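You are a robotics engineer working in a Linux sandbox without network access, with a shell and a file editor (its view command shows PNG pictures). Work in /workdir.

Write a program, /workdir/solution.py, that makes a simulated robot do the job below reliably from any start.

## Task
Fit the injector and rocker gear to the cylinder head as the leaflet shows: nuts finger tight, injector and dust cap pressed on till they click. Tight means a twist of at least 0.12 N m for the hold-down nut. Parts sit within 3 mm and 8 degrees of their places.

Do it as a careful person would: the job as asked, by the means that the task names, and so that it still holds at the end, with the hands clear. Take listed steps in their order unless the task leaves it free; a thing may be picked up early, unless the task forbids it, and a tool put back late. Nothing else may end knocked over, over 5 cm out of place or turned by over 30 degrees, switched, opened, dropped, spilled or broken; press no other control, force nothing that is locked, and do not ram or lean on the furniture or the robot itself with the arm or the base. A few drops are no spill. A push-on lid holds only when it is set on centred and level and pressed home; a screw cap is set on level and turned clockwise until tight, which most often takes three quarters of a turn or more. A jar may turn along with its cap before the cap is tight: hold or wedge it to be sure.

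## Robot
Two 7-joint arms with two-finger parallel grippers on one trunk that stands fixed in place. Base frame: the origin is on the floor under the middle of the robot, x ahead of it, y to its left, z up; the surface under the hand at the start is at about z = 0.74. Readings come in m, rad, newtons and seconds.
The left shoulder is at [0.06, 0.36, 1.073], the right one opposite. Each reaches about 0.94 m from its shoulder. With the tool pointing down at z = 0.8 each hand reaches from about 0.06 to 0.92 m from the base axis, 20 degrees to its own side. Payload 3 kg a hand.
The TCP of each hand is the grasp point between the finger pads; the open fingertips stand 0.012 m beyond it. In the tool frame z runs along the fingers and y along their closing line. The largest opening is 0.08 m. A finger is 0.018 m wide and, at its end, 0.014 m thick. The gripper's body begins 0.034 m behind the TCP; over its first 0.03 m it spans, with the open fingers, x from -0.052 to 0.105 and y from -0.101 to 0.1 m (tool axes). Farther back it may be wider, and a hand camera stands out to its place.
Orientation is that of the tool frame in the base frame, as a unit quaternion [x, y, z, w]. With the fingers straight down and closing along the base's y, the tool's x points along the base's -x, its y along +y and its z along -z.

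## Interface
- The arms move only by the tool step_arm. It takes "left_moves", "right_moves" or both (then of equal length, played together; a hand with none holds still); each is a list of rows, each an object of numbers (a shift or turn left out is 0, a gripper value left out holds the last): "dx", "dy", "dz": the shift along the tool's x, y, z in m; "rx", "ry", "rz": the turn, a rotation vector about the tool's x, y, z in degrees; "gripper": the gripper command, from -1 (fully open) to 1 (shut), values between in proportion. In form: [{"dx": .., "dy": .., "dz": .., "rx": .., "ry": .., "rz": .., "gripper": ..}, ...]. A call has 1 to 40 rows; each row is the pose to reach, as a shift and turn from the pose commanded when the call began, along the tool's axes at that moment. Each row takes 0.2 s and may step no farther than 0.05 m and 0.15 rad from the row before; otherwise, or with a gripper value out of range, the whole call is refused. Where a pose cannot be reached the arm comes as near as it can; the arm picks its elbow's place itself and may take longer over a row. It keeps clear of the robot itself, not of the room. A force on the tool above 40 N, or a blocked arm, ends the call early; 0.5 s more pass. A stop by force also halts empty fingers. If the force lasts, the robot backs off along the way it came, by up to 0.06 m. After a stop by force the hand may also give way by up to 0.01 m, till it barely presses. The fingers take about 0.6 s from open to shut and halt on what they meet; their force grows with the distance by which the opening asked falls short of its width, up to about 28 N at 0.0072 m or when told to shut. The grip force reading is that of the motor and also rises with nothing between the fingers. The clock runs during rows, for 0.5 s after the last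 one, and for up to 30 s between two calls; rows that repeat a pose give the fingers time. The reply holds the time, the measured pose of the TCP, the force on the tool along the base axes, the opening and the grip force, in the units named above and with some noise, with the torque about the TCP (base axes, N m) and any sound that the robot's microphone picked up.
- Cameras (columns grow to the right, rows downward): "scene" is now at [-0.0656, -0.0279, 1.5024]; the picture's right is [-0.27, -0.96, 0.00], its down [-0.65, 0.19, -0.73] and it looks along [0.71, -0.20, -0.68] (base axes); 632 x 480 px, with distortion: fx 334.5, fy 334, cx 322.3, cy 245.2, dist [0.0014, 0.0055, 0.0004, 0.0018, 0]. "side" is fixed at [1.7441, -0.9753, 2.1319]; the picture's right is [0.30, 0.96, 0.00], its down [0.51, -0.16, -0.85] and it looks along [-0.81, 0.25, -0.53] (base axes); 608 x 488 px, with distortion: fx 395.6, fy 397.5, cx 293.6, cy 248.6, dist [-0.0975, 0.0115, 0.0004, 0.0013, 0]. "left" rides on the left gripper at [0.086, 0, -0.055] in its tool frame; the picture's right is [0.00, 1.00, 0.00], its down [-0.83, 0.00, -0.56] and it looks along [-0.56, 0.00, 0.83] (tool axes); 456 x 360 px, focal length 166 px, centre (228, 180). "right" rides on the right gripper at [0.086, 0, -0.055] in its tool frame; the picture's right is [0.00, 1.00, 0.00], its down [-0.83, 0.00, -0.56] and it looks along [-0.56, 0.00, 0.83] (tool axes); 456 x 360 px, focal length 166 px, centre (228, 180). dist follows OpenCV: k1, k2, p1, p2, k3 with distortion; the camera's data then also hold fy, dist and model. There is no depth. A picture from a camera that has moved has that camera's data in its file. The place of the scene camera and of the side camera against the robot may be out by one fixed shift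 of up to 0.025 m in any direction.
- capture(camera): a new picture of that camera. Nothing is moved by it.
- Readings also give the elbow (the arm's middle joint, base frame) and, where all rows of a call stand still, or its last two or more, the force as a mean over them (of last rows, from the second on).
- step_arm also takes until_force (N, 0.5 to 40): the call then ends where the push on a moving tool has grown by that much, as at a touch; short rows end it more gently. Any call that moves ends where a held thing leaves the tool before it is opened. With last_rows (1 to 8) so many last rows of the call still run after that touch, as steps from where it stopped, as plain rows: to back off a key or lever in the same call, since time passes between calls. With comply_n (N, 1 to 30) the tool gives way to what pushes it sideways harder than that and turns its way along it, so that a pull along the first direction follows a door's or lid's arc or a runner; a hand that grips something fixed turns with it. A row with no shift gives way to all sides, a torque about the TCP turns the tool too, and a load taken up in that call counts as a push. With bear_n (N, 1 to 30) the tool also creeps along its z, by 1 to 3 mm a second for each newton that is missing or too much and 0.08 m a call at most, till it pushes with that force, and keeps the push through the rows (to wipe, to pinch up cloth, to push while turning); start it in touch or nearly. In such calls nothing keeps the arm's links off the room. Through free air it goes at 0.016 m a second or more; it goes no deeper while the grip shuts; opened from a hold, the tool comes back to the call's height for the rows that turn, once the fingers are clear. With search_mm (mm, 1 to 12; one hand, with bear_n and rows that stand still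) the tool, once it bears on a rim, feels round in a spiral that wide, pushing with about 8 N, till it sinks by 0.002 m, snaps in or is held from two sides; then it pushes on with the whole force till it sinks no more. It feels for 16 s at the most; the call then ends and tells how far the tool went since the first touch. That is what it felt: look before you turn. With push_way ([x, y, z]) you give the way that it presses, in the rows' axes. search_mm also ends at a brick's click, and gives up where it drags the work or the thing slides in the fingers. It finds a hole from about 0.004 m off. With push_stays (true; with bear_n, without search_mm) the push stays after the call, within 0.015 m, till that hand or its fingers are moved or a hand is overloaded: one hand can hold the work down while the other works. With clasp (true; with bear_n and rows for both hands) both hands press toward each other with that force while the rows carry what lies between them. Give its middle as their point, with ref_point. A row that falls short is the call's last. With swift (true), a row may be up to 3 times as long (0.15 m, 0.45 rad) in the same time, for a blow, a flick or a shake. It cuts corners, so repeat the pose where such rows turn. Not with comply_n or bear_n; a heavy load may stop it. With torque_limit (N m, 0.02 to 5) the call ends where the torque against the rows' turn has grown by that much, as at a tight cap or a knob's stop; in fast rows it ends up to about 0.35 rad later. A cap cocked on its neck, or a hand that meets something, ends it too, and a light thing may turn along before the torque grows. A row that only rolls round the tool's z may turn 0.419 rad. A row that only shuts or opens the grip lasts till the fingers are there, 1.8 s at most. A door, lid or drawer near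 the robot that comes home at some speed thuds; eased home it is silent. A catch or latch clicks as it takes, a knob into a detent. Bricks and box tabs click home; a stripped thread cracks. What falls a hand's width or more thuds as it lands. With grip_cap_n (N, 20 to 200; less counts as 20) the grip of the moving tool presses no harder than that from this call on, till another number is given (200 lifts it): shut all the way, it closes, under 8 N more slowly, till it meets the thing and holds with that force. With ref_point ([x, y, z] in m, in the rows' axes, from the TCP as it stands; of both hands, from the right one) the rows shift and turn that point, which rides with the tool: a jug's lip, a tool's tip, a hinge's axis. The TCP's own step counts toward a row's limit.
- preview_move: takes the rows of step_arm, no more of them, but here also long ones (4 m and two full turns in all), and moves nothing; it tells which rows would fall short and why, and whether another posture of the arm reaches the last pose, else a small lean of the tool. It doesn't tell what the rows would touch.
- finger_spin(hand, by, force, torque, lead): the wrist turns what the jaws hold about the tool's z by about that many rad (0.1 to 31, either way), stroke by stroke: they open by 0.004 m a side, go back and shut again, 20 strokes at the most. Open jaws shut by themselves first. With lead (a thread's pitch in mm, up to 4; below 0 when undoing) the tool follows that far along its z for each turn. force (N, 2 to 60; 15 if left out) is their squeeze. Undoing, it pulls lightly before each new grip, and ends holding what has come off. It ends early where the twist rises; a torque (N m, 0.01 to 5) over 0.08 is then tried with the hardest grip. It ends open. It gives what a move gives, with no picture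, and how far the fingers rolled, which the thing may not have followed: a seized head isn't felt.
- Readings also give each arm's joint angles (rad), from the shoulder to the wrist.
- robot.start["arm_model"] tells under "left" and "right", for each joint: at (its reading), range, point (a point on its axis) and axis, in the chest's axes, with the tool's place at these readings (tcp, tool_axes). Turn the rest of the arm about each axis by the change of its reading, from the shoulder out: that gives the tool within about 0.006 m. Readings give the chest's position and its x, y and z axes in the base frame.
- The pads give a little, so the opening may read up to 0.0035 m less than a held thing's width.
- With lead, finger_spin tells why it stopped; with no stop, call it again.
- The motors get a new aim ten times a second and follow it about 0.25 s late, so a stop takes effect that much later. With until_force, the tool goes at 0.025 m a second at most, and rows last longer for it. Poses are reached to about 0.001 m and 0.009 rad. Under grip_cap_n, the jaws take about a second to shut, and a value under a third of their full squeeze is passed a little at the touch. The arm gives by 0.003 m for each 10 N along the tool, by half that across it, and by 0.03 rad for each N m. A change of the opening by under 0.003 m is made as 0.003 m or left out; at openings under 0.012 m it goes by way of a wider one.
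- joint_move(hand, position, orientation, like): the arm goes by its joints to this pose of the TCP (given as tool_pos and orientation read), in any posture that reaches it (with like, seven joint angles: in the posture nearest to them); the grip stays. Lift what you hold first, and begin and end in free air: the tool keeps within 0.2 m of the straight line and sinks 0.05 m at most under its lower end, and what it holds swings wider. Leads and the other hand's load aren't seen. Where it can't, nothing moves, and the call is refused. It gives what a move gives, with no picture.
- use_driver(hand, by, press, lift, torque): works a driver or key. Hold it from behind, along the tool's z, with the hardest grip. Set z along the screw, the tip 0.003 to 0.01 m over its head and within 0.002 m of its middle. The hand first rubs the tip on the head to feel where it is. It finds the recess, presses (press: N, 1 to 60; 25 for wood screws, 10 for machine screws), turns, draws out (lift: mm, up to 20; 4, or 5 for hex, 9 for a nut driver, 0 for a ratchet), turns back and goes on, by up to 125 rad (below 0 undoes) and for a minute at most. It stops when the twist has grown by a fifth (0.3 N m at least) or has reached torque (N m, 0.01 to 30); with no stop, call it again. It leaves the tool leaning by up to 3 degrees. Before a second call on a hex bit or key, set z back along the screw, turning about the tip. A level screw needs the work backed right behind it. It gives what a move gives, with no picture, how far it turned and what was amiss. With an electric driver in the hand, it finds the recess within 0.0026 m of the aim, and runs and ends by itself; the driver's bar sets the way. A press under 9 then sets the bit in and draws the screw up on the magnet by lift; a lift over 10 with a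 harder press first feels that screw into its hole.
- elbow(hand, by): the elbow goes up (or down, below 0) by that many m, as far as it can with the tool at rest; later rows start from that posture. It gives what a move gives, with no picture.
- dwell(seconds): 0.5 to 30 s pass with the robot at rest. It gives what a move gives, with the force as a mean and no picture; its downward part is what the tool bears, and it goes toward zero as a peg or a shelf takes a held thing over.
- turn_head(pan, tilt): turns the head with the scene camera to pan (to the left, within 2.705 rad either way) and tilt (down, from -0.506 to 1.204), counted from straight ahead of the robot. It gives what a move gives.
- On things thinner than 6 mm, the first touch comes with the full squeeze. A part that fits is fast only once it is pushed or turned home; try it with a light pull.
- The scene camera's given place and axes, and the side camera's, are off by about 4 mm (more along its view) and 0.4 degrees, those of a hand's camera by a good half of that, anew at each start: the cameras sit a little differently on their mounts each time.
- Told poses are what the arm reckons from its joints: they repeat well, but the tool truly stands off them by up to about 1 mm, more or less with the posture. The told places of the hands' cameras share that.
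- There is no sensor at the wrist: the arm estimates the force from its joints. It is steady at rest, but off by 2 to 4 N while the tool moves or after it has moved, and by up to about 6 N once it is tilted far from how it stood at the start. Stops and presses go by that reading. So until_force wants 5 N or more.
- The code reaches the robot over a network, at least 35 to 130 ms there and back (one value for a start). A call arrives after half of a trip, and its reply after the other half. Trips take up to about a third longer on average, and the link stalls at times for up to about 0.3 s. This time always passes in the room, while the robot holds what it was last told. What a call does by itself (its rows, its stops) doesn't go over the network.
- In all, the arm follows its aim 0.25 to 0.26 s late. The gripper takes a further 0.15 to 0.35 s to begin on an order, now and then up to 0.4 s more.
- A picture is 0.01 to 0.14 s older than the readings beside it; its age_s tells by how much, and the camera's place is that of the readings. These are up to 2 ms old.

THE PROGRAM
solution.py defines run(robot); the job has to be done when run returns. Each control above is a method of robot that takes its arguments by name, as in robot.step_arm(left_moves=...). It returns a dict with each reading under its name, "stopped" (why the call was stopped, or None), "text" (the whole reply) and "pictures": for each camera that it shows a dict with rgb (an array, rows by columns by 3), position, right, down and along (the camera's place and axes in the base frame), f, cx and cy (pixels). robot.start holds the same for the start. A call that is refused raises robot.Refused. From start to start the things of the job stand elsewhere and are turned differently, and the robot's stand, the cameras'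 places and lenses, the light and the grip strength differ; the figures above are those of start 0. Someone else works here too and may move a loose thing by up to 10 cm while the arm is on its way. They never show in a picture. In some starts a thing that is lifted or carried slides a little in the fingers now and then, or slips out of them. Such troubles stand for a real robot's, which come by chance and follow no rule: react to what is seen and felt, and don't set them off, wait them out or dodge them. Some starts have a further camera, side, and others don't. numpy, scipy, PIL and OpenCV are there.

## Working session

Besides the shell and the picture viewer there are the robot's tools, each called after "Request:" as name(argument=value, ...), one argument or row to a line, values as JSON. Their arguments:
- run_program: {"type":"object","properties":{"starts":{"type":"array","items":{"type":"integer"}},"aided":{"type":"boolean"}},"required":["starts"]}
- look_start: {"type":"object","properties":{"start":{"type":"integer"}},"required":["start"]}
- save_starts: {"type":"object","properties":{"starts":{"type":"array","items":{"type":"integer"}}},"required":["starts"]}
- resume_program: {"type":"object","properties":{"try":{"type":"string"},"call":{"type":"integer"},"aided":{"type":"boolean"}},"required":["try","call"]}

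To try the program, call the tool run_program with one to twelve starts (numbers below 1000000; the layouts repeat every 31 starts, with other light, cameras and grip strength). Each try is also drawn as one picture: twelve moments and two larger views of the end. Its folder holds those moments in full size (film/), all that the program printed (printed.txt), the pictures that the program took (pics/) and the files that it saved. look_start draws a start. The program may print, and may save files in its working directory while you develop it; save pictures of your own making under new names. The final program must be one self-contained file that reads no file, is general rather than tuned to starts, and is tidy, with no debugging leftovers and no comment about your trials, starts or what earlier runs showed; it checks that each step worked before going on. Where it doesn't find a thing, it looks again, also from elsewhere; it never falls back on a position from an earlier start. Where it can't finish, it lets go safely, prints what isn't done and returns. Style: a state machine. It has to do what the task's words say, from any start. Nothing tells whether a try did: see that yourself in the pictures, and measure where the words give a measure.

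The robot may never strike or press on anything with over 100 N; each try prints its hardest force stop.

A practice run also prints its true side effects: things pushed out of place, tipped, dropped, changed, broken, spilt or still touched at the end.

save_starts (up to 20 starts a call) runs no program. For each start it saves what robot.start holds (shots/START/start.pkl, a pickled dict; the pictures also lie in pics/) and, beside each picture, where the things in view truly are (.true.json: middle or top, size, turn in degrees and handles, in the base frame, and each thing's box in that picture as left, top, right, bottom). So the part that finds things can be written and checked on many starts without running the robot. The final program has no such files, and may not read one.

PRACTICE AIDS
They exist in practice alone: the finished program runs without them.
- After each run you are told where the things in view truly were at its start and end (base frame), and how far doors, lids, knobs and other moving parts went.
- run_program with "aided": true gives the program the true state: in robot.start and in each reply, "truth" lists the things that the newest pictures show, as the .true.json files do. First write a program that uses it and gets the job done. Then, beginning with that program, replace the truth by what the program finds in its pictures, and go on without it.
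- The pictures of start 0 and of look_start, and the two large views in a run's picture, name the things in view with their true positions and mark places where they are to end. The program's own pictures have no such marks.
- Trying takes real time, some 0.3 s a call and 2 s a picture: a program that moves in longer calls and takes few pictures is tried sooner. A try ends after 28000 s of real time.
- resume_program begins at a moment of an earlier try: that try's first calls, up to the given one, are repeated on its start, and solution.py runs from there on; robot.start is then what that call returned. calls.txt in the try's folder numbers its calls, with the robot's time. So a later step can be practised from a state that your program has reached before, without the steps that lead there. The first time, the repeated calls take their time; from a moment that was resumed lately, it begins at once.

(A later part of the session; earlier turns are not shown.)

```bash
cd /workdir && cat src/00_head.py src/10_geometry.py src/20_parts.py
```

```text
"""Fits the injector and the rocker gear to the cylinder head, in the order of the leaflet."""
import copy
import functools
import itertools

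import cv2
import numpy as np
from scipy.optimize import linprog
from scipy.spatial.transform import Rotation


# ---------------------------------------------------------------- rigid motions

MM = 0.001
DEG = np.pi / 180
UP = np.array([0.0, 0.0, 1.0])


def pose(position=(0, 0, 0), turn=(0, 0, 0)):
    """A 4 x 4 pose from a position and a rotation vector or matrix."""
    result = np.eye(4)
    result[:3, :3] = turn if np.ndim(turn) == 2 else cv2.Rodrigues(np.array(turn, float))[0]
    result[:3, 3] = position
    return result


def shift(x=0.0, y=0.0, z=0.0):
    return pose((x, y, z))


def spin(x=0.0, y=0.0, z=0.0):
    return pose(turn=(x, y, z))


def inverse(frame):
    return pose(-frame[:3, :3].T @ frame[:3, 3], frame[:3, :3].T)


def carry(frame, points):
    return np.asarray(points) @ frame[:3, :3].T + frame[:3, 3]


def turn_of(frame):
    return Rotation.from_matrix(frame[:3, :3]).as_rotvec()


def yaw_of(frame):
    return np.arctan2(frame[1, 0] - frame[0, 1], frame[0, 0] + frame[1, 1])


def lean_of(frame):
    return np.arccos(np.clip(frame[2, 2], -1, 1))


def nudged(frame, step):
    """The frame shifted by step[:3] and turned about its own origin by step[3:], in outer axes."""
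    return pose(frame[:3, 3] + step[:3], spin(*step[3:6])[:3, :3] @ frame[:3, :3])


def swing(start, end):
    """The shortest rotation vector that takes one unit vector to another."""
    axis = np.cross(start, end)
    size = np.linalg.norm(axis)
    if size < 1e-9:
        return np.zeros(3) if np.dot(start, end) > 0 else np.array([np.pi, 0, 0])
    return axis / size * np.arctan2(size, np.dot(start, end))


def wrap(angle, period=2 * np.pi):
    return (angle + period / 2) % period - period / 2


def unit(vectors):
    return vectors / np.maximum(np.linalg.norm(vectors, axis=-1, keepdims=True), 1e-12)


def raised(frame, height):
    return shift(z=height) @ frame


def withdrawn(tool, distance):
    """The tool drawn back as steeply as what lies between its fingers allows."""
    return shift(*distance * unit(UP - tool[:3, 1] * tool[2, 1])) @ tool


def gap(first, second):
    """The distance between the origins of two poses."""
    return np.linalg.norm(first[:3, 3] - second[:3, 3])


def angle_between(first, second):
    return np.linalg.norm(turn_of(inverse(first) @ second))


def is_near(first, second, distance, angle):
    return gap(first, second) < distance and angle_between(first, second) < angle


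def by_cost(option):
    return option[0]


# ---------------------------------------------------------------- shapes

ALONG_Y = spin(x=np.pi / 2)
ALONG_X = pose(turn=np.array([[0.0, 0, 1], [1, 0, 0], [0, 1, 0]]))


def circle(radius, x=0.0, y=0.0, corners=32):
    angles = np.arange(corners) * 2 * np.pi / corners
    return np.c_[x + radius * np.cos(angles), y + radius * np.sin(angles)]


def oblong(x0, x1, y0, y1, radius=0.0):
    if not radius:
        return np.array([(x0, y0), (x1, y0), (x1, y1), (x0, y1)], float)
    centres = [(x1 - radius, y1 - radius), (x0 + radius, y1 - radius),
               (x0 + radius, y0 + radius), (x1 - radius, y0 + radius)]
    angles = np.linspace(0, np.pi / 2, 6)
    return np.array([(x + radius * np.cos(a + k * np.pi / 2), y + radius * np.sin(a + k * np.pi / 2))
                     for k, (x, y) in enumerate(centres) for a in angles])


class Solid:
    """A convex prism, given in millimetres by its anticlockwise outline and two heights."""

    def __init__(self, outline, z0, z1, place=np.eye(4)):
        outline = np.asarray(outline, float)
        count = len(outline)
        sides = unit(np.roll(outline, -1, 0) - outline)
        self.low = carry(place, np.c_[outline, np.full(count, z0)]) * MM
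        self.high = carry(place, np.c_[outline, np.full(count, z1)]) * MM
        self.axis = place[:3, 2]
        self.sides = np.c_[sides[:, 1], -sides[:, 0], np.zeros(count)] @ place[:3, :3].T
        self.normals = np.vstack([self.sides, self.axis, -self.axis])
        self.offsets = (self.normals * np.vstack([self.low, self.high[:1], self.low[:1]])).sum(1)
        self.corners = np.vstack([self.low, self.high])
        self.centre = self.corners.mean(0)
        self.radius = np.linalg.norm(self.corners - self.centre, axis=1).max()

    def distance(self, points):
        """A lower bound of the distance to the solid; below zero inside it."""
        return (points @ self.normals.T - self.offsets).max(1)

    def hides(self, eye, points, skin):
        """Which points lie behind the solid, grown by skin, as seen from the eye."""
        rays = points - eye
        hidden = np.zeros(len(points), bool)
        off_axis = np.linalg.norm(np.cross(unit(rays), self.centre - eye), axis=1)
        near = np.flatnonzero(off_axis < self.radius + 2 * abs(skin))
        if len(near):
            rate = rays[near] @ self.normals.T
            rate[np.abs(rate) < 1e-12] = 1e-12
            crossing = (self.offsets + skin - self.normals @ eye) / rate
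            enter = np.where(rate < 0, crossing, 0).max(1)
            leave = np.where(rate > 0, crossing, 1).min(1)
            hidden[near] = np.maximum(enter, 0) < np.minimum(leave, 1)
        return hidden

    def top(self, places):
        """The height of the upper surface over each of the places (x, y)."""
        upward = self.normals[:, 2] > 0.02
        normals = self.normals[upward]
        heights = (self.offsets[upward] - places @ normals[:, :2].T) / normals[:, 2]
        return np.clip(heights.min(-1), self.corners[:, 2].min(), self.corners[:, 2].max())

    def moved(self, frame):
        twin = copy.copy(self)
        twin.corners, twin.normals = carry(frame, self.corners), self.normals @ frame[:3, :3].T
        twin.offsets = self.offsets + twin.normals @ frame[:3, 3]
        return twin

    def skin(self, spacing):
        """Points all over the surface."""
        def steps(length):
            return np.linspace(0, 1, int(np.linalg.norm(length, axis=-1).max() / spacing) + 2)[:, None]
        ring = np.vstack([a + steps(b - a)[:-1] * (b - a) for a, b in zip(self.low, np.roll(self.low, -1, 0))])
        rise, spokes = self.high[0] - self.low[0], ring - self.low.mean(0)
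        walls = (ring + steps(rise)[:, None] * rise).reshape(-1, 3)
        floor = (ring - steps(spokes)[1:, None] * spokes).reshape(-1, 3)
        points = np.vstack([walls, floor, floor + rise])
        return points[np.unique(np.round(points / spacing * 1.5), axis=0, return_index=True)[1]]

    def edges(self):
        """Each edge as its two ends and the normals of the two faces that meet there."""
        count = len(self.low)
        for k in range(count):
            after = (k + 1) % count
            yield self.low[k], self.low[after], self.sides[k], -self.axis
            yield self.high[k], self.high[after], self.sides[k], self.axis
            yield self.low[k], self.high[k], self.sides[k - 1], self.sides[k]


def box(x0, x1, y0, y1, z0, z1, radius=0.0):
    return Solid(oblong(x0, x1, y0, y1, radius), z0, z1)


def rod(diameter, z0, z1, x=0.0, y=0.0, place=np.eye(4), corners=32):
    return Solid(circle(diameter / 2, x, y, corners), z0, z1, place)


def rim(diameter, z, x=0.0, y=0.0, facing=1.0):
    """The edges of a round hole in a level face."""
    ring = np.c_[circle(diameter / 2, x, y, 24), np.full(24, z)] * MM
    return [(ring[k - 1], ring[k], facing * UP, facing * UP) for k in range(24)]


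class Shape:
    """A rigid body: its solids, and points strewn along the edges that a camera can see.

    Hulls are solids whose edges do not show, and guards are room that the hands keep out of."""

    def __init__(self, solids, rims=(), hulls=(), spacing=1.5 * MM, guards=()):
        self.solids, self.guards = list(solids) + list(hulls), list(guards)
        self.holes = [np.array([edge[0] for edge in edges]) for edges in rims]
        edges = [edge for solid in solids for edge in solid.edges()] + [e for r in rims for e in r]
        start, end, first, second = (np.array(column) for column in zip(*edges))
        lengths = np.linalg.norm(end - start, axis=1)
        counts = self.share_out(lengths, spacing)
        which = np.repeat(np.arange(len(edges)), counts)
        along = np.concatenate([(np.arange(n) + 0.5) / n for n in counts])
        points = start[which] + (end - start)[which] * along[:, None]
        first, second = first[which], second[which]
        keep = self.exposed(points, first, second)
        self.points, self.first, self.second = points[keep], first[keep], second[keep]
        self.tangents = unit(end - start)[which][keep]
        self.lengths = (lengths / counts)[which][keep]
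        bend = (self.first * self.second).sum(1)
        self.sharp = (bend < 0.9) | (bend > 1 - 1e-9)
        self.corners = np.vstack([solid.corners for solid in solids])
        self.middle = (self.corners.min(0) + self.corners.max(0)) / 2

    @staticmethod
    def share_out(lengths, spacing):
        return np.maximum(np.round(lengths / spacing), 1).astype(int)

    def exposed(self, points, first, second):
        """Drops points that are buried in a solid or lie where two faces run on flush."""
        def inside(direction):
            return self.distance(points + 0.2 * MM * direction) < -0.02 * MM
        crease = np.abs((first * second).sum(1)) < 0.9
        one, other, both = inside(first - second), inside(second - first), inside(first + second)
        return ~np.where(crease, (one & other) | ((one | other) & ~both), both)

    def skin(self, spacing):
        """Points all over the surface, but for the mouths of the holes."""
        points = np.vstack([solid.skin(spacing) for solid in self.solids])
        for ring in self.holes:
            points = points[np.linalg.norm(points - ring.mean(0), axis=1) > np.ptp(ring[:, 0]) / 2 + 0.5 * MM]
        return points

    def distance(self, points):
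        return np.min([solid.distance(points) for solid in self.solids], axis=0)

    def hides(self, eye, points, skin):
        hidden = np.zeros(len(points), bool)
        for solid in self.solids:
            hidden[~hidden] = solid.hides(eye, points[~hidden], skin)
        return hidden

    def seen_from(self, eye):
        """The indices of the edge points that show, and which of them are on an outline."""
        to_eye = unit(eye - self.points)
        one, other = (to_eye * self.first).sum(1), (to_eye * self.second).sum(1)
        outline = one * other < 0
        shown = np.flatnonzero(outline | (self.sharp & (one > 0.05) & (other > 0.05)))
        shown = shown[~self.hides(eye, self.points[shown], -0.25 * MM)]
        return shown, outline[shown]



# ---------------------------------------------------------------- the work

TABLE = 0.74
BOARD = 8 * MM
DOWN = spin(y=np.pi)
VALVES = ((14, 34), (-38, 34), (38, -34), (-14, -34))


def head_shape():
    """The cylinder head; its origin is on the table under the injector bore."""
    solids = [box(-90, 110, -76, 76, 94, 104.2, 17.8), box(-92, 112, -108, 108, 0, 8.5),
              rod(32, 102, 124), box(60, 93, -54, 54, 102, 121),
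              rod(24.3, 102, 142.3, -66), rod(9.5, 142.3, 169, -66)]
    hulls = [box(-89, 109, -75, 75, 8, 94, 18)]
    for y in (34, -34):
        solids.append(rod(8.9, 121, 200, 76, y))
    for x, y in VALVES:
        solids += [rod(28.5, 144.7, 147.7, x, y), rod(7.2, 147.7, 157.5, x, y)]
        hulls.append(rod(28, 102, 144.7, x, y, corners=12))
    rims = [rim(18.6, 124), rim(14.5, 104.2, -70, 56), rim(14.5, 104.2, -70, -56)]
    guards = [box(-90, 110, -76, 76, 0, 104), box(-25, 70, -82, 82, 0, 80),
              box(-64, -36, -104, 104, 0, 32), box(56, 84, -104, 104, 0, 32)]
    return Shape(solids, rims, hulls, 2.5 * MM, guards)


def rocker_shape(length):
    arm = [(-length - 7, 17.1), (-10, 10.7), (-10, 22), (-length - 1, 23.4), (-length - 7, 21.7)]
    tail = [(10, 10.7), (42, 14.8), (42, 20.6), (10, 22)]
    return Shape([box(-11.6, 11.6, -14, 14, 0, 23, 2), rod(17, -16.2, 16.2, 0, 12.4, ALONG_Y),
                  Solid(arm, -7.5, 7.5, ALONG_Y), Solid(tail, -7.5, 7.5, ALONG_Y),
                  rod(8, 6, 30, 35), rod(12.6, 20.6, 26.4, 35), rod(12, 7.5, 11.5, -length)],
                 [rim(10.6, 23), rim(10.6, 0, facing=-1)], [rod(7, 11.5, 18, -length, corners=8)])


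def board_shape(half_x, half_y, *solids):
    return Shape([box(-half_x, half_x, -half_y, half_y, 0, 8), *solids], spacing=4 * MM)


def marks_of(board):
    """The label and the rim of a board, which look much like the edges of a part."""
    x, y, _ = board.corners.max(0) / MM
    return Shape([box(-x, 14 - x, -31, 31, 7, 8), box(-x, 1 - x, -y, y, 0, 8), box(x - 1, x, -y, y, 0, 8),
                  box(-x, x, -y, 1 - y, 0, 8), box(-x, x, y - 1, y, 0, 8)], spacing=0.1)


def table_edges():
    """Short strips along the edges of the table, in the head's frame."""
    return ([box(x - 8, x + 8, y, y + 100, -5, 0) for x in (-390, 428) for y in range(-600, 600, 100)]
            + [box(x, x + 100, y - 11, y + 11, -5, 0) for x in range(-390, 400, 100) for y in (-610, 610)])


class Pinch:
    """A way to hold a part: the point between the pads, the jaws' heading and the part's width.

    A pinch that is not firm serves only to move the part to a better place, and one that rights it can
    stand it up again. One with a roll takes a part that has fallen over by so much, and moves it as it lies.
    Twist is the angle from which the shutting jaws still draw the part square."""

    def __init__(self, x, z, width, heading=0.0, cost=0.0, y=0.0, twist=60, firm=True, rights=False, roll=0):
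        self.frame = shift(x * MM, y * MM, z * MM) @ spin(x=-roll * DEG) @ spin(z=heading * DEG)
        self.width, self.twist, self.roll = width * MM, twist * DEG, roll * DEG
        self.cost, self.firm, self.rights = cost + 32 * bool(roll), firm and not roll, rights


def rocker_pinches(*along_arm):
    return ([Pinch(0, 10, 32.4, twist=0)] + [Pinch(x, 15, 15, cost=0.5 + abs(x) / 25) for x in (25, *along_arm)]
            + [Pinch(0, 10, 35, heading, 3, twist=0, firm=False) for heading in (42, -42)]
            + [Pinch(0, 12, 23.2, 90, 3, y, twist=0, firm=False, rights=True) for y in (12.8, -12.8)]
            + [Pinch(0, 11.5, 23, y=roll / 15, twist=30, roll=roll) for roll in (90, -90)]
            + [Pinch(x, 16, 15, roll=180) for x in (25, -25)])


class Kind:
    """A sort of part. It looks the same after a turn by period; a period of 0 means round."""

    def __init__(self, name, shape, period, pinches, rolls=(0, 90, -90, 180)):
        self.name, self.shape, self.period, self.pinches = name, shape, period, pinches
        self.rolls = np.array(rolls) * DEG
        self.turns = np.array([spin(z=turn) for turn in np.arange(0, 2 * np.pi - 1e-6, period or 15 * DEG)])
        self.skin = shape.skin(4 * MM)
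        self.centre = np.average([solid.centre for solid in shape.solids], 0,
                                 [np.ptp(solid.corners, axis=0).prod() for solid in shape.solids])
        self.size = np.ptp(shape.corners, axis=0)
        self.is_small = self.size.max() < 0.03
        self.reaches = (3, 2) if self.is_small else (6, 4, 3, 2)


class Part:
    """A loose part and where it was last seen."""

    def __init__(self, kind, frame):
        self.kind, self.frame = kind, frame

    @property
    def middle(self):
        return carry(self.frame, self.kind.shape.middle)


HEAD = head_shape()
TUBE = Shape([rod(27, 8, 96)])
INJECTOR_BOARD = board_shape(95, 100)
ROCKER_BOARD = board_shape(100, 115, box(-49, -35, 64, 80, 8, 15.5), box(-25, -11, 0, 16, 8, 15.5),
                           rod(8, 8, 18, 45, 72), rod(8, 8, 18, 45, 8))
BOARDS = (INJECTOR_BOARD, ROCKER_BOARD)
MARKS = {HEAD: Shape(table_edges(), hulls=HEAD.solids, spacing=0.1), **{board: marks_of(board) for board in BOARDS}}
LEAFLET = Shape([Solid([(0, 0), (193, 0), (152, 265), (149, 265)], -210, 210, ALONG_Y)], spacing=6 * MM)
INJECTOR = Kind("injector", Shape([rod(7, 0, 15), rod(18, 15, 84.9), rod(26, 84.9, 102.3),
                                   rod(19.3, 102.3, 146), rod(11.8, 146, 158)]),
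                0, [Pinch(0, 125, 19.2, twist=0), Pinch(0, 136, 19.2, cost=1, twist=0)], rolls=(90,))
CLAMP = Kind("clamp", Shape([rod(34.8, 0, 11.3), rod(25.8, 0, 11.3, -66), box(-56, -12, -8.5, 8.5, 0.5, 10.5)],
                            [rim(d, z, x, facing=side) for d, x in ((21, 0), (11, -66))
                             for z, side in ((11.3, 1), (0, -1))]),
             2 * np.pi, [Pinch(-35, 7, 17)]
             + [Pinch(x, 7, width, heading, 2, twist=0)
                for x, width in ((0, 34.8), (-66, 25.8)) for heading in range(0, 180, 30)], rolls=(0,))
NUT = Kind("nut", Shape([rod(19.4, 0, 2.7), rod(17.3, 2.7, 12.6, corners=6)],
                        [rim(10.2, 12.6), rim(10.2, 0, facing=-1)], spacing=MM),
           np.pi / 3, [Pinch(0, 7.5, 15, twist=30, rights=True),
                       Pinch(0, 4, 19.4, cost=2, twist=30, firm=False, rights=True), Pinch(0, 3, 19.4, roll=180)])
BRIDGE = Kind("bridge", Shape([box(-34, 34, -7.5, 7.5, 0, 11.2, 5.5), rod(14, 11.2, 14.2)],
                              [rim(8.5, 0, x, facing=-1) for x in (26, -26)]),
              np.pi, [Pinch(x, 7, 15, cost=abs(x) / 25) for x in (0, 10, -10, 20, -20)]
              + [Pinch(0, 7, 68, 90, 3, twist=0, rights=True)]
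              + [Pinch(x, 5.6, width, roll=roll) for x in (18, -18) for width, roll in ((11.2, 90), (15, 180))])
PEDESTAL = Kind("pedestal", Shape([box(-51.3, 51.3, -16.1, 16.1, 0, 38.5), box(-50.2, 50.2, 14.3, 16.5, 38.5, 42.9),
                                   box(-50.2, 50.2, -16.5, -14.3, 38.5, 42.9)],
                                  [rim(10.9, z, x, facing=side) for x in (33.8, -33.8)
                                   for z, side in ((38.5, 1), (0, -1))]),
                np.pi, [Pinch(x, 34, 33, cost=abs(x) / 8) for x in (0, 10, -10, 18, -18)], rolls=(0,))
LONG_ROCKER = Kind("long rocker", rocker_shape(88), 2 * np.pi, rocker_pinches(-25, -50, -75))
SHORT_ROCKER = Kind("short rocker", rocker_shape(64), 2 * np.pi, rocker_pinches(-25, -50))
CAP = Kind("dust cap", Shape([rod(17.5, 0, 14.5)], [rim(12, 0, facing=-1)], spacing=MM),
           0, [Pinch(0, 7.5, 17.5, twist=0, rights=True), Pinch(0, 7, 17.5, twist=0, roll=180)])


class Step:
    """One picture of the leaflet: a part, its seat on the head and how it is made fast.

    The part meets its counterpart at entry above the seat, and the hand lowers it freely to rest above it.
    The hand may be pitched against the part by so many degrees."""

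    def __init__(self, name, kind, seat, entry, rest=0.0, finish=None, heading=0.0, pitch=25):
        self.name, self.kind, self.finish, self.pitch = name, kind, finish, pitch * DEG
        self.seat = shift(*np.array(seat) * MM) @ spin(z=heading)
        self.entry, self.rest = entry * MM, rest * MM


STEPS = (
    Step("injector", INJECTOR, (0, 0, 40), 84, 2, "press", pitch=50),
    Step("clamp", CLAMP, (0, 0, 142), 56, 4),
    Step("clamp nut", NUT, (-66, 0, 154), 15, 8.5, "tighten", pitch=5),
    Step("left bridge", BRIDGE, (-12, 34, 153), 5),
    Step("right bridge", BRIDGE, (12, -34, 153), 5),
    Step("pedestal", PEDESTAL, (76, 0, 121.5), 79, 6, heading=np.pi / 2),
    Step("long rocker", LONG_ROCKER, (76, 34, 160.5), 40),
    Step("short rocker", SHORT_ROCKER, (76, -34, 160.5), 40),
    Step("left rocker nut", NUT, (76, 34, 184), 16, 8.5, "tighten", pitch=5),
    Step("right rocker nut", NUT, (76, -34, 184), 16, 8.5, "tighten", pitch=5),
    Step("dust cap", CAP, (0, 0, 186), 12, 2, "press"),
)
```

```bash
cd /workdir && cat src/40_arm.py src/50_plan.py
```

```text
# ---------------------------------------------------------------- the arms

WIDEST = 0.08
FINGERTIP = 12 * MM
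THREAD_PITCH = 1.5 * MM
BODY_SKIN = np.vstack([solid.skin(6 * MM) for solid in (
    box(-20, 20, -102, 102, -50, -34), box(-31, 31, -102, 102, -110, -50), box(-52, -28, -16, 16, -85, -43),
    box(72, 107, -13, 13, -85, -46), box(25, 80, -13, 13, -100, -62))])
WRIST_SKIN = rod(100, -270, -110, corners=16).skin(15 * MM)
FOREARM_SKIN = np.vstack([solid.skin(15 * MM) for solid in (
    rod(106, -137, 55, place=ALONG_Y, corners=16), box(-45, 45, -55, 125, 0, 200))])
UPPER_ARM, FOREARM, HAND = 0.3266, 0.3928, 0.207
EASY_STRETCH, FULL_STRETCH = 0.707, 0.713


class Setback(Exception):
    """Something did not go as planned. It may name the state in which the job is to resume."""

    def __init__(self, reason, resume=None):
        super().__init__(reason)
        self.resume = resume


@functools.lru_cache(maxsize=None)
def finger_skin(millimetres):
    return np.vstack([solid.skin(2.5 * MM) for solid in finger_solids(millimetres * MM)])


class Link:
    """The robot, with its latest readings."""

    def __init__(self, robot):
        self.robot, self.readings, self.snaps = robot, dict(robot.start), 0

    def call(self, control, **arguments):
        try:
            reply = getattr(self.robot, control)(**arguments)
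        except self.robot.Refused as refusal:
            raise Setback(f"{control} was refused: {refusal}") from refusal
        self.readings.update(reply)
        self.snaps += any(sound in str(reply.get("heard")) for sound in ("snap", "click"))
        return reply


class Arm:
    """One arm with its gripper and hand camera. Its aim is the pose last commanded."""

    def __init__(self, link, name):
        self.link, self.name, self.side = link, name, 1 if name == "left" else -1
        self.shoulder = np.array(link.readings["chest position"]) + (0.06, 0.36 * self.side, 0)
        self.rest = pose((0.36, 0.52 * self.side, TABLE + 0.4)) @ DOWN
        self.mount = CAMERA_MOUNT.copy()
        self.camera_offsets = []
        self.head, self.clarity = None, 0.65
        self.aim = self.tool

    def reading(self, name):
        return self.link.readings[f"{self.name}_{name}"]

    @property
    def tool(self):
        return pose(self.reading("tool_pos"), Rotation.from_quat(self.reading("orientation")).as_matrix())

    @property
    def opening(self):
        return self.reading("width")

    def look(self):
        self.link.call("dwell", seconds=0.5)
        picture = self.link.call("capture", camera=self.name)["pictures"][self.name]
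        view = View(picture, self.opening, self.mount, self.clarity)
        self.camera_offsets.append(view.tool[:3, 3] - self.tool[:3, 3])
        view.tool[:3, 3] -= np.median(self.camera_offsets, axis=0)
        return view

    # What the arm can reach

    def attitude(self, tool):
        """The tool's lean as a rotation vector, its heading, and that heading from the wrist's middle."""
        lean = swing(-UP, tool[:3, 2])
        outward = tool[:3, 3] - 0.2 * tool[:3, 2] - self.shoulder
        middle = np.arctan2(outward[1], outward[0]) - self.side * np.pi / 4
        roll = wrap(yaw_of(spin(*-lean) @ tool @ DOWN) - middle)
        return lean, middle + roll, roll

    def wrist(self, tool):
        flange = tool[:3, 3] - HAND * tool[:3, 2]
        inward = self.shoulder - flange
        return flange + 0.088 * unit(inward - tool[:3, 2] * (inward @ tool[:3, 2]))

    def stretch(self, tool):
        return np.linalg.norm(self.wrist(tool) - self.shoulder)

    def eased(self, tool):
        """The tool, leant by as much as keeps the arm well short of its full stretch."""
        lean = max(self.stretch(tool) - EASY_STRETCH, 0) / HAND
        return nudged(tool, np.r_[0, 0, 0, lean * self.lifting_axis(tool)])

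    def strain(self, tool):
        """Nought for an easy pose, growing toward the arm's limits and infinite beyond them."""
        lean, _, roll = self.attitude(tool)
        lean, stretch, across = np.linalg.norm(lean), self.stretch(tool), -self.side * tool[1, 3]
        if not 0.24 < stretch < FULL_STRETCH or abs(roll) > 2.6 or lean > 52 * DEG or across > 0.36:
            return np.inf
        backward = self.backward_bend(tool) if stretch < 0.5 and lean > 10 * DEG else 0
        return ((max(stretch - 0.66, 0) / 0.05) ** 2 + (roll / 2.4) ** 4 + (lean / 0.6) ** 2 + (backward / 0.25) ** 2
                + 2 * max(across, 0))

    def forearm_axis(self, tool):
        """The direction in which the forearm rises from the wrist to the elbow."""
        line, stretch = unit(self.shoulder - self.wrist(tool)), self.stretch(tool)
        rise = 12 * DEG + np.arccos(min((stretch ** 2 + FOREARM ** 2 - UPPER_ARM ** 2) / (2 * stretch * FOREARM), 1))
        return np.cos(rise) * line + np.sin(rise) * unit(UP - line * line[2])

    def backward_bend(self, tool):
        """How far the tool points up beyond the line of the forearm, where the wrist has little range."""
        return max(np.cross(tool[:3, 2], self.forearm_axis(tool)) @ self.lifting_axis(tool), 0)

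    def lifting_axis(self, tool):
        """The level axis about which the arm swings up."""
        return unit(np.cross(tool[:3, 3] - self.shoulder, UP))

    def forearm(self, tool):
        """Points on the wrist and on the forearm, which bulges to the inner side."""
        axis = self.forearm_axis(tool)
        inner = self.side * unit(np.cross(axis, tool[:3, 2]))
        link = pose(self.wrist(tool), np.c_[np.cross(inner, axis), inner, axis])
        return np.vstack([carry(tool, WRIST_SKIN), carry(link, FOREARM_SKIN)])

    def swivel(self):
        """The angle by which the elbow stands off the upright plane through shoulder and wrist."""
        line = unit(self.wrist(self.tool) - self.shoulder)
        elbow, upward = (unit(way - line * (way @ line)) for way in (self.reading("elbow") - self.shoulder, UP))
        return np.arccos(np.clip(elbow @ upward, -1, 1))

    def is_wound_up(self):
        """Whether the upper arm has rolled over, which leaves the shoulder little range."""
        return abs(self.reading("joint angles")[2]) > np.pi / 2

    def is_wrist_over(self):
        """Whether the wrist has turned over, so that the tool can no longer point down."""
        roll, bend = self.reading("joint angles")[4:6]
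        return abs(roll) > np.pi / 2 and bend < 0

    # Moving

    def unwind(self):
        """Swings up from the table and takes the usual posture again, at the arm's place of rest."""
        swing_up = max(self.rest[2, 3] - self.aim[2, 3], 0) * np.r_[UP, 1.5 * self.lifting_axis(self.aim)]
        self.play(self.between(self.aim, nudged(self.aim, swing_up)))
        self.link.call("joint_move", hand=self.name, position=self.rest[:3, 3].tolist(), orientation=[0, 1, 0, 0],
                       like=[-0.5, -0.5, 0, 2.5, 0, 1, 0])
        self.aim = self.tool

    def between(self, start, goal, step=0.045, turn=0.13):
        """Poses from start to goal that keep the wrist's roll within its range."""
        (lean0, heading0, _), (lean1, heading1, _) = self.attitude(start), self.attitude(goal)
        angle = np.linalg.norm(lean1 - lean0) + abs(heading1 - heading0)
        count = int(max(gap(start, goal) / step, angle / turn)) + 1
        return [pose(start[:3, 3] + t * (goal[:3, 3] - start[:3, 3]), lean0 + t * (lean1 - lean0))
                @ spin(z=heading0 + t * (heading1 - heading0)) @ DOWN
                for t in np.arange(1, count + 1) / count]

    def play(self, poses, opening=None, **options):
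        """Plays one row for each pose, and tells why the arm stopped early, if it did."""
        back, rows = inverse(self.aim), []
        for target in poses:
            change = back @ target
            values = np.r_[change[:3, 3], turn_of(change) / DEG].tolist()
            rows.append(dict(zip(("dx", "dy", "dz", "rx", "ry", "rz"), values)))
            if opening is not None:
                rows[-1]["gripper"] = float(1 - 2 * np.clip(opening / WIDEST, 0, 1))
        stopped = self.link.call("step_arm", **{f"{self.name}_moves": rows}, **options)["stopped"]
        self.aim = poses[-1] if self.is_at(poses[-1], 2.5 * MM) and not stopped else self.tool
        return stopped

    def move(self, *goals, opening=None, step=0.045):
        """Moves through free air."""
        legs = zip((self.aim,) + goals, goals)
        poses = [target for start, goal in legs for target in self.between(start, goal, step)]
        for first in range(0, len(poses), 20):
            chunk = poses[first:first + 20]
            stopped = self.play(chunk, opening)
            if not stopped and len(chunk) > 4 and self.swivel() > 20 * DEG:
                self.link.call("elbow", hand=self.name, by=0.4)
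            if not stopped and not self.is_at(chunk[-1], 2.5 * MM):
                stopped = self.play(self.between(self.aim, chunk[-1], step)[:20])
            if stopped or not self.is_at(chunk[-1], 8 * MM if chunk[-1] is poses[-1] else 25 * MM):
                raise Setback(f"the {self.name} arm did not get there ({stopped or 'it fell short'})")

    def is_at(self, goal, within):
        return is_near(self.tool, goal, within, 14 * within)

    def settle(self, goal):
        """Moves to a goal in free air, and works off most of what the arm lags."""
        self.move(goal, step=0.02)
        for _ in range(2):
            if not self.is_at(goal, 0.55 * MM):
                lag = np.r_[self.tool[:3, 3] - self.aim[:3, 3], turn_of(self.tool @ inverse(self.aim))]
                self.aim = nudged(self.aim, 0.6 * lag)
                self.move(goal)

    def feel(self, goal, force=9):
        """Moves slowly toward the goal, until it is there or is stopped twice; tells whether it is there."""
        for _ in range(2):
            if not self.play(self.between(self.aim, goal, 5 * MM)[:40], until_force=force) \
                    or self.is_at(goal, 1.5 * MM):
                break
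        return self.is_at(goal, 2.5 * MM)

    def bear(self, force, rows, **options):
        """Presses straight down with that force."""
        self.play([self.aim] * rows, bear_n=force, push_way=(-self.tool[2, :3]).tolist(), **options)
        self.aim = self.tool

    def twirl(self, angle, twist):
        """Turns a nut on by that angle. Tells how far the fingers rolled, and whether they met that twist."""
        reply = self.link.call("finger_spin", hand=self.name, by=angle, force=15, torque=twist, lead=THREAD_PITCH / MM)
        self.aim = self.tool
        return reply.get("fingers rolled", 0), "torque asked" in str(reply["stopped"])

    def grip(self, opening):
        """Drives the fingers to that opening, lifting them a little if they jam on the way."""
        for lift in (0, 1.5 * MM):
            if not self.play([raised(self.aim, lift)], opening):
                return
        raise Setback(f"the {self.name} fingers are jammed")


# ---------------------------------------------------------------- free space and grips

NO_LOAD = np.zeros((0, 3))


class Relief:
    """The height of everything on the table, millimetre by millimetre."""

    CORNER, CELLS, STEP = np.array([0.1, -0.9]), (1150, 1650), 0.1 * MM

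    def __init__(self, bodies, floor=TABLE, guarded=True):
        heights = np.full(self.CELLS, round(floor / self.STEP), np.int16)
        for shape, frame in bodies:
            for solid in shape.solids + shape.guards * guarded:
                self.stamp(heights, solid.moved(frame))
        self.grown = {0: heights}

    def cells(self, points):
        return np.clip(np.round((points[:, :2] - self.CORNER) / MM).astype(int), 0, np.subtract(self.CELLS, 1))

    def stamp(self, heights, solid):
        cells = self.cells(solid.corners)
        low, high = cells.min(0), cells.max(0) + 1
        covered = np.zeros(high - low, np.uint8)
        cv2.fillConvexPoly(covered, cv2.convexHull((cells - low)[:, ::-1].astype(np.int32)), 1)
        inside = np.argwhere(covered) + low
        index = tuple(inside.T)
        heights[index] = np.maximum(heights[index], np.round(solid.top(inside * MM + self.CORNER) / self.STEP))

    def heights(self, points, margin=0):
        """The greatest height within margin millimetres of each point; the least, if the margin is below nought."""
        if margin not in self.grown:
            form = cv2.getStructuringElement(cv2.MORPH_ELLIPSE if margin < 7 else cv2.MORPH_RECT,
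                                             (2 * abs(margin) + 1,) * 2)
            self.grown[margin] = (cv2.dilate if margin > 0 else cv2.erode)(self.grown[0], form)
        return self.grown[margin][tuple(self.cells(points).T)] * self.STEP

    def headroom(self, points, margin):
        return (points[:, 2] - self.heights(points, margin)).min()

    def crowding(self, arm, tool, opening):
        """Nought where the hand has ample room, more where it is tight, infinite where it collides."""
        fingers, body = carry(tool, finger_skin(round(opening / MM))), carry(tool, BODY_SKIN)
        if (self.headroom(fingers, 1) < 1.7 * MM or self.headroom(body, 4) < 2.5 * MM
                or self.headroom(arm.forearm(tool), 15) < 10 * MM):
            return np.inf
        return (1.0 * (self.headroom(fingers, 3) < 1 * MM) + 0.3 * (self.headroom(fingers, 6) < 1 * MM)
                + 0.5 * (self.headroom(body, 10) < 6 * MM))

    def shortfall(self, arm, tool, opening, load):
        """How much higher the hand and its load must be to travel safely."""
        hand = carry(tool, np.vstack([finger_skin(round(opening / MM))[::3], BODY_SKIN, load]))
        return 12 * MM - self.headroom(np.vstack([hand, arm.forearm(tool)]), 15)


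class Grip:
    """How a part sits in a hand. The fingertips reach by depth past the pinch; tool is in the part's frame."""

    def __init__(self, pinch, flip, pitch, depth):
        self.pinch, self.width, self.pitch, self.depth = pinch, pinch.width, pitch, depth
        self.firm = pinch.firm and depth > 1 * MM
        self.contact = pinch.frame @ spin(z=flip) @ DOWN @ spin(y=pitch)
        self.tool = self.contact @ shift(z=depth - FINGERTIP)
        self.cost = pinch.cost + min(abs(pitch) / (25 * DEG), 1.5) + (3.2 * MM - depth) / (3 * MM)


SPINNING = Grip(NUT.pinches[0], 0, 0, 3.2 * MM)


@functools.lru_cache(maxsize=None)
def grips_for(kind):
    """The grips in which the fingers touch the part at the pinch alone."""
    pitches = np.array([0, 4, 12, 24, 35, 45, 56, 66, 78, 90, 103, 135, 155])
    grips = [Grip(pinch, flip, pitch * DEG, depth * MM)
             for pinch, depth in itertools.product(kind.pinches, (3.2, 1.2, -1))
             for flip in ((0, np.pi) if kind.period > np.pi or pinch.roll else (0,))
             for pitch in np.union1d(pitches, -pitches) if pinch.rights or abs(pitch) < 50]
    return [grip for grip in grips if clears(kind, grip.tool, grip.width + 2 * MM, 0)]


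def clears(kind, tool, opening, margin):
    hand = np.vstack([finger_skin(round(opening / MM)), BODY_SKIN[BODY_SKIN[:, 2] > -55 * MM]])
    return kind.shape.distance(carry(tool, hand)).min() > margin


class Approach:
    """How the open hand stands to a grip before it shuts; shutting then draws the part into that grip."""

    def __init__(self, spare, roll, twist, aside):
        self.spare, self.roll, self.twist, self.aside = spare * MM, roll * DEG, twist * DEG, aside
        self.cost = (12 - spare) / 10 + abs(roll) / 6 + abs(twist) / 12 + 2.5 * abs(aside)

    def stance(self, kind, grip):
        """The tool's pose in the part's frame, and the opening."""
        needed = grip.width + self.spare + 14 * MM * abs(np.sin(self.roll))
        if kind.is_small:
            needed += 7 * MM * abs(np.sin(self.twist))
        else:
            needed = needed / np.cos(self.twist) + 20 * MM * abs(np.tan(self.twist))
        aside = self.aside * max(WIDEST - needed, 0) / 2
        contact = pose(grip.contact[:3, 3]) @ spin(z=self.twist) @ pose(turn=grip.contact[:3, :3]) @ spin(x=self.roll)
        return contact @ shift(0, aside, grip.depth - FINGERTIP), min(needed + 2 * abs(aside), WIDEST)


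APPROACHES = [Approach(*values) for values in itertools.product(
    (12, 6), (0, 10, -10, 20, -20), (0, 14, -14, 28, -28, 45, -45, 58, -58), (0, 1, -1))]


class Plan:
    """One way to move a part: the arm, the open tool's pose in the part's frame, the grip and where it goes.

    The target is a seat in the head's frame, or else a stopover on the table."""

    def __init__(self, part, arm, stance, opening, grip, cost, target, to_seat):
        self.part, self.arm, self.stance, self.opening, self.grip = part, arm, stance, opening, grip
        self.cost, self.origin, self.target, self.to_seat = cost, part.frame, target, to_seat

    @property
    def pick(self):
        return self.part.frame @ self.stance

    @property
    def hover(self):
        """Where the open hand waits, with its fingertips just over the part."""
        top = carry(self.part.frame, self.part.kind.shape.corners)[:, 2].max()
        tips = carry(self.pick, finger_skin(round(self.opening / MM)))[:, 2].min()
        return withdrawn(self.pick, top - tips + 14 * MM)


class Planner:
    """Finds the easiest way to bring a part to its seat, or to a better place on the table first."""

    DETOUR, DEAREST = 5.0, 55.0

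    def __init__(self, arms, part, step, relief, shunned=()):
        self.arms, self.part, self.kind, self.step, self.relief = arms, part, part.kind, step, relief
        self.shunned, self.seatings, self.set_downs = shunned, {}, {}

    def best(self, limit, approaches=APPROACHES):
        best = None
        options = [(grip.cost + approach.cost, grip, approach) for grip in grips_for(self.kind)
                   for approach in approaches if abs(approach.twist) <= grip.pinch.twist]
        for cost, grip, approach in sorted(options, key=by_cost):
            if cost >= limit:
                break
            for plan in self.plans(grip, approach, lambda: limit):
                best, limit = plan, plan.cost
        return best

    def plans(self, grip, approach, limit):
        stance, opening = approach.stance(self.kind, grip)
        for turned in self.kind.turns @ stance:
            pick = self.part.frame @ turned
            if pick[2, 2] > -0.6 or abs(pick[2, 1]) > 0.45:
                continue
            for arm in self.arms:
                end_cost, target, to_seat = self.ending(arm, grip, approach.cost < 2.4)
                cost = grip.cost + approach.cost + end_cost
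                if cost < limit():
                    cost += arm.strain(pick) + arm.strain(withdrawn(pick, 0.05))
                if cost < limit():
                    cost += self.relief.crowding(arm, pick, opening)
                    cost += 4 * sum(is_near(pick, failed, 8 * MM, 15 * DEG) for failed in self.shunned)
                if cost < limit() and self.relief.crowding(arm, withdrawn(pick, 0.03), opening) < np.inf \
                        and clears(self.kind, stance, opening, 1.5 * MM):
                    yield Plan(self.part, arm, turned, opening, grip, cost, target, to_seat)

    def ending(self, arm, grip, may_seat):
        """The cost of all that follows the grip, the part's next pose, and whether that is its seat."""
        cost, seat = self.seating(arm, grip) if may_seat else (np.inf, None)
        if cost < self.DETOUR or self.kind is INJECTOR:
            return cost, seat, True
        if (arm, grip) not in self.set_downs:
            self.set_downs[arm, grip] = self.setting_down(arm, grip)
        return min((cost, seat, True), (*self.set_downs[arm, grip], False), key=by_cost)

    def seating(self, arm, grip):
        """The cost of seating the part with this grip, and its turn on the seat in the head's frame."""
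        step, best = self.step, self.seatings.get((arm, grip), (np.inf, None))
        if (arm, grip) in self.seatings or abs(grip.pitch) > step.pitch or not grip.firm:
            return best
        for seat in step.seat @ self.kind.turns:
            tool = raised(arm.head @ seat @ grip.tool, 0 if step.finish else step.rest)
            cost = arm.strain(tool) + arm.strain(raised(tool, step.entry + 8 * MM))
            cost += 3 + abs(grip.pitch) / (6 * DEG) if step.finish and grip.pitch else 0
            cost += 6 * (step.finish == "tighten" and arm.stretch(arm.head @ seat @ SPINNING.tool) > EASY_STRETCH)
            if cost < best[0]:
                over = raised(arm.head @ seat, step.entry + 4 * MM)
                cost += 4 * hidden(over @ grip.tool, carry(over, self.kind.skin), 1 * MM, [(HEAD, arm.head)]).mean()
                best = min(best, (cost + self.relief.crowding(arm, tool, grip.width + 5 * MM), seat), key=by_cost)
        self.seatings[arm, grip] = best
        return best

    def setting_down(self, arm, grip):
        """The cost and pose of a stopover. A part let go at a tilt falls upright, or onto its side."""
        best, axis = (np.inf, None), -np.sign(grip.pitch) * grip.contact[:3, 1]
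        for tilt, extra in ((0, 0), (20, 1), (32, 3), (90, 12), (108, 12)) if grip.pinch.rights else ((0, 0),):
            if abs(abs(grip.pitch) - tilt * DEG) > 50 * DEG or (tilt and abs(grip.pitch) < 30 * DEG):
                continue
            tipped = spin(*axis * tilt * DEG) @ spin(x=grip.pinch.roll)
            tipped = raised(tipped, -carry(tipped, self.kind.shape.corners)[:, 2].min())
            hand = carry(tipped @ grip.tool, np.vstack([BODY_SKIN, finger_skin(round(grip.width / MM))]))
            if hand[:, 2].min() < 1 * MM:
                continue
            righting = grip.tool @ spin(y=np.sign(grip.pitch) * (tilt - 48) * DEG - grip.pitch)
            for onward, frame in self.stopovers:
                tool = frame @ tipped @ grip.tool
                if tilt >= 90:
                    onward = self.stopovers[0][0] + 2 * arm.strain(frame @ tipped @ righting)
                cost = self.DETOUR + extra + onward
                if cost < best[0]:
                    cost += 2 * arm.strain(tool)
                if cost < best[0]:
                    cost += self.relief.crowding(arm, raised(tool, 1 * MM), grip.width + 8 * MM)
                    best = min(best, (cost, frame @ tipped), key=by_cost)
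        return best

    def stopovers(self):
        """Poses on roomy spots of the table, each with the cost of going on to the seat from there."""
        head, radius = self.arms[0].head[:3, 3], round(self.kind.size.max() / MM / 2) + 22
        spots = head + list(itertools.product(np.arange(-0.24, 0.13, 0.03), np.arange(-0.48, 0.49, 0.04), [0]))
        spots = spots[(self.relief.heights(spots, radius) < TABLE + MM)
                      & (self.relief.heights(spots, 110) < TABLE + 0.06)]
        spots = sorted(spots, key=lambda spot: max(np.linalg.norm(spot - arm.shoulder) for arm in self.arms))
        onward = sorted(((grip.cost + self.seating(arm, grip)[0], arm, grip) for arm in self.arms
                         for grip in grips_for(self.kind)), key=by_cost)[:4]
        poses = []
        for (x, y, _), heading in itertools.product(spots[:12:3] + spots[12::8], np.arange(0, 360, 30) * DEG):
            frame = shift(x, y, TABLE) @ spin(z=heading) @ shift(*-self.kind.shape.middle[:2])
            poses.append((min(cost + 2 * arm.strain(frame @ turn @ grip.tool) for cost, arm, grip in onward
                              for turn in self.kind.turns[::len(self.kind.turns) // 3 or 1]), frame))
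        return sorted(poses, key=by_cost)


def route(arm, goal, relief, opening, load):
    """Poses from the tool to the goal that pass over all that stands between them."""
    line = [arm.aim] + arm.between(arm.aim, goal, 14 * MM, 0.042)
    heights = np.array([tool[2, 3] for tool in line])
    needed = heights + np.maximum([relief.shortfall(arm, tool, opening, load) for tool in line], 0)
    arch = np.minimum(np.maximum.accumulate(needed), np.maximum.accumulate(needed[::-1])[::-1])
    stops = sorted({*range(0, len(line), 3), len(line) - 1})
    return [raised(line[k], arch[max(k - 2, 0):k + 3].max() - heights[k]) for k in stops] + [goal]


def vantages(arm, point, radius, relief, bodies):
    """The cost of two tool poses from which the camera sees all about the point, close up and from two sides."""
    options = []
    headings, leans, slants = np.radians(range(0, 360, 30)), np.radians([0, -20, -35, 20]), np.radians([3, 18, 30, 42])
    for heading, lean, slant, spare in itertools.product(headings, leans, slants, (0, 0.035, 0.08, 0.14, 0.2)):
        distance, attitude = 0.11 + radius + spare, spin(z=heading) @ spin(y=lean) @ DOWN
        if slant - radius / distance > -8 * DEG:
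            ray = attitude[:3, :3] @ (-np.sin(slant), 0, np.cos(slant))
            tool = shift(*point - distance * ray) @ attitude @ shift(*-CAMERA_MOUNT[:3, 3])
            options.append((arm.strain(tool) + 20 * spare + 4 * max(0.7 + ray[2], 0), tool, ray))
    around = point + np.c_[circle(0.6 * radius, corners=5), np.zeros(5)]

    def first_free(candidates):
        for cost, tool, ray in sorted(candidates, key=by_cost):
            if cost == np.inf:
                break
            if relief.shortfall(arm, tool, WIDEST, NO_LOAD) <= 0 and hidden(tool, around, 0, bodies).sum() < 2:
                return cost, tool, ray
        return np.inf, None, None

    cost, first, sight = first_free(options)
    if first is None:
        return np.inf, []
    more, second, _ = first_free([(cost + angle_between(first, tool) + 8 * (ray @ sight > 0.87), tool, ray)
                                  for cost, tool, ray in options if ray @ sight < 0.96])
    return (cost + 20, [first]) if second is None else (cost + more, [first, second])
```

```bash
cd /workdir && cat src/55_bench.py src/57_rake.py
```

```text
# ---------------------------------------------------------------- what is known of the table

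FLAT = (5 * MM, 5 * MM, 0.1 * MM, 0.001, 0.001, 0.05)
HEADINGS = np.arange(-42, 43, 3) * DEG
TUBE_ON_BOARD = shift(50 * MM, 55 * MM)


class Bench:
    """The head, the fixtures, the loose parts, the parts that are fitted and the steps still to do."""

    def __init__(self):
        self.head, self.fixtures, self.parts, self.seated = None, {}, [], []
        self.steps = list(STEPS)

    def bodies(self, but=None, head=None):
        """All that stands on the table, as shapes with their poses."""
        if self.head is None:
            return []
        head = self.head if head is None else head
        return ([(HEAD, head), *self.fixtures.items()] + [(step.kind.shape, head @ seat) for step, seat in self.seated]
                + [(part.kind.shape, part.frame) for part in self.parts if part is not but])

    def outlook(self, part):
        """The last step that takes such a part, and all else that will stand on the table by then."""
        index = max(index for index, step in enumerate(STEPS) if step.kind is part.kind)
        later = [step.kind for step in STEPS[index + 1:]]
        return STEPS[index], ([(HEAD, self.head), *self.fixtures.items()]
                              + [(step.kind.shape, self.head @ step.seat) for step in STEPS[:index]]
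                              + [(other.kind.shape, other.frame) for other in self.parts if other.kind in later])

    def missing(self):
        """The kinds of part of which too few have been found."""
        known, needed = [part.kind for part in self.parts], [step.kind for step in self.steps]
        return {kind for kind in needed if needed.count(kind) > known.count(kind)}

    def airspace(self, but=None):
        """The relief for moving about, which allows for parts that have not been found yet."""
        unseen = [BOARD + min(kind.size[2], PEDESTAL.size[2]) for kind in self.missing()]
        return Relief(self.bodies(but), TABLE + max(unseen, default=0))

    def is_taken(self, point, but=None):
        """Whether a known part lies at the point."""
        return bool(nearby([(part.kind.shape, part.frame) for part in self.parts if part is not but], point, 3 * MM))

    def add(self, part):
        if part.kind in self.missing() and not self.is_taken(part.middle):
            self.parts.append(part)

    def atlas(self, views, bodies, radius):
        """An atlas of the table about the head, without those bodies."""
        return Atlas(views, bodies, self.head[:2, 3], (0.38, 0.59), radius)

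    def find_head(self, views):
        frames = Atlas(views, (), (0.68, -0.13), (0.2, 0.42), 0.16).outlines(HEAD, HEADINGS[::2], 3)
        fit = max((Fit(HEAD, frame, views, FLAT, (4, 3, 2, 1.5)) for frame in frames), key=lambda fit: fit.support)
        if fit.support < 0.15:
            raise Setback("the cylinder head was not found")
        self.head = fit.frame

    def find_fixtures(self, views):
        """Finds the kit boards, the tube that holds the injector and the leaflet."""
        self.fixtures.clear()
        for shape in (ROCKER_BOARD, INJECTOR_BOARD, LEAFLET):
            if shape is LEAFLET:
                atlas = Atlas(views, self.bodies(), (0.76, self.head[1, 3]), (0.26, 0.59), 0.26)
                frames = atlas.paper_edges(np.ptp(shape.corners[:, 1]), HEADINGS, 6)
            else:
                atlas = self.atlas(views, screens(self.bodies()), 0.16)
                frames = [frame for frame in atlas.outlines(shape, HEADINGS, 3)
                          if all(gap(frame, other) > 0.15 for other in self.fixtures.values())]
            fits = [Fit(shape, frame, views, FLAT, (6, 4, 3, 2, 1.5), self.bodies()) for frame in frames]
            if not fits:
                raise Setback("the kit boards and the leaflet were not all found")
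            self.fixtures[shape] = max(fits, key=lambda fit: fit.support).frame
        self.fixtures[TUBE] = self.fixtures[INJECTOR_BOARD] @ TUBE_ON_BOARD

    def leads(self, views, kinds):
        """The points where parts of these kinds may stand, the likeliest first; then where they may lie fallen."""
        if kinds[0].is_small:
            bodies = [body for body in self.bodies() if body[0] not in BOARDS]
            yield from self.atlas(views, bodies, 0.02).yellow_spots(8)
            return
        atlas, tried = self.atlas(views, screens(self.bodies()), 0.085), []
        for rolls, count in ((kinds[0].rolls[:1], 4), (kinds[0].rolls[1:], 2)):
            found = []
            for kind, roll in itertools.product(self.missing() & set(kinds), rolls):
                headings = np.arange(0, 2 * np.pi if roll else kind.period, 7.5 * DEG)
                frames = atlas.outlines(kind.shape, headings, count, roll, FLOORS)
                found += [(rank, carry(frame, kind.shape.middle)) for rank, frame in enumerate(frames)]
            for _, point in sorted(found, key=by_cost):
                if all(np.linalg.norm(other - point) > 15 * MM for other in tried):
                    tried.append(point)
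                    yield point


# ---------------------------------------------------------------- parts that no hand can reach

class Rake:
    """Pushes a part out from behind the head, stroke by stroke, with the injector as a longer finger."""

    STROKE, RUN_UP, LIFT = 30 * MM, 11 * MM, 25 * MM
    WAYS = STROKE * np.array([(-np.cos(angle), np.sin(angle), 0)
                              for angle in sorted(np.arange(-105, 106, 15) * DEG, key=abs)])
    ATTITUDES = [spin(*lean * DEG * way, 0) @ spin(z=heading * DEG) for lean in (0, 10, 20, 30, 40)
                 for way in circle(1, corners=12 if lean else 1) for heading in range(0, 360, 20)]

    def __init__(self, arms, bench, part):
        step, bodies = bench.outlook(part)
        self.part, self.head = part, bench.head
        self.relief = Relief([body for body in bench.bodies(part) if body[0] is not INJECTOR.shape])
        self.planner = Planner(arms, Part(part.kind, part.frame), step, Relief(bodies))
        self.path = []

    def plan_from(self, frame, limit=14, approaches=APPROACHES[:1]):
        """A way to fit the part from that pose, when its turn has come."""
        self.planner.part.frame = frame
        return self.planner.best(limit, approaches)

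    def is_needed(self):
        frame = self.part.frame
        return lean_of(frame) < 0.1 and not self.plan_from(frame) and not self.plan_from(frame, 25, APPROACHES)

    def next_stroke(self, arm, held):
        """The stroke that brings the part nearer to a place in reach; none if it is there or cannot get there."""
        if self.plan_from(self.part.frame):
            return None
        return self.stroke_on_path(arm, held) or (self.find_path(arm, held) and self.stroke_on_path(arm, held))

    def stroke_on_path(self, arm, held):
        ways = [(point - self.part.middle) * (1, 1, 0) for point in self.path]
        ahead = ways[np.linalg.norm(ways, axis=1).argmin() + 1:] if ways else []
        return ahead and self.stroke(arm, held, self.part.frame, self.STROKE * unit(ahead[0]))

    def find_path(self, arm, held):
        """Seeks the fewest strokes to a place where a hand can take the part, and tells whether there are any."""
        paths, frame = [[np.zeros(3)]], self.part.frame
        for path, way in ((path, way) for path in itertools.islice(paths, 120) for way in self.WAYS):
            offset = path[-1] + way
            if min(np.linalg.norm(other[-1] - offset) for other in paths) > self.STROKE / 2 \
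                    and self.stroke(arm, held, pose(path[-1]) @ frame, way):
                paths.append(path + [offset])
                if self.plan_from(pose(offset) @ frame):
                    self.path = self.part.middle + paths[-1]
                    return True
        return False

    def stroke(self, arm, held, frame, way):
        """The tool's poses before and after it pushes the part from that pose along the way, if it can."""
        kind, ahead = self.part.kind, unit(way)
        skin, centre = carry(frame, kind.skin), carry(frame, kind.centre)
        if min(self.relief.headroom(skin + share * way, 3) for share in (0.5, 1)) < -3 * MM:
            return None
        in_line = np.abs((skin - centre) @ np.cross(UP, ahead)) < 4 * MM
        touch = centre + ahead * (((skin[in_line] - centre) @ ahead).min() - 3.5 * MM)
        touch[2] = skin[:, 2].min() + 5 * MM
        tips, back = (pose(touch - self.RUN_UP * ahead), pose(touch + way)), inverse(held)
        options = [(arm.strain(tips[0] @ attitude @ back) + 2 * lean_of(attitude), attitude)
                   for attitude in self.ATTITUDES]
        for cost, attitude in sorted(options, key=by_cost):
            if cost == np.inf:
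                break
            first, last = (tip @ attitude for tip in tips)
            if arm.strain(last @ back) < np.inf and self.is_free(arm, held, first, last, frame) \
                    and not hidden(raised(first @ back, self.LIFT), [centre, centre + way], 6 * MM,
                                   [(HEAD, self.head), (INJECTOR.shape, raised(first, self.LIFT))]).any():
                return first @ back, last @ back
        return None

    def is_free(self, arm, held, first, last, frame):
        """Whether the injector and the hand have room all along a stroke, and come down clear of the part."""
        places = (first, last, pose((last - first)[:3, 3] / 2) @ first)
        descent = (carry(inverse(frame) @ raised(first, height), INJECTOR.skin) for height in (0, 8 * MM))
        return (all(self.relief.crowding(arm, place @ inverse(held), INJECTOR.pinches[0].width) < np.inf
                    and self.relief.headroom(carry(place, INJECTOR.skin), 3) > 1 * MM for place in places)
                and all(self.part.kind.shape.distance(skin).min() > 3 * MM for skin in descent))
```

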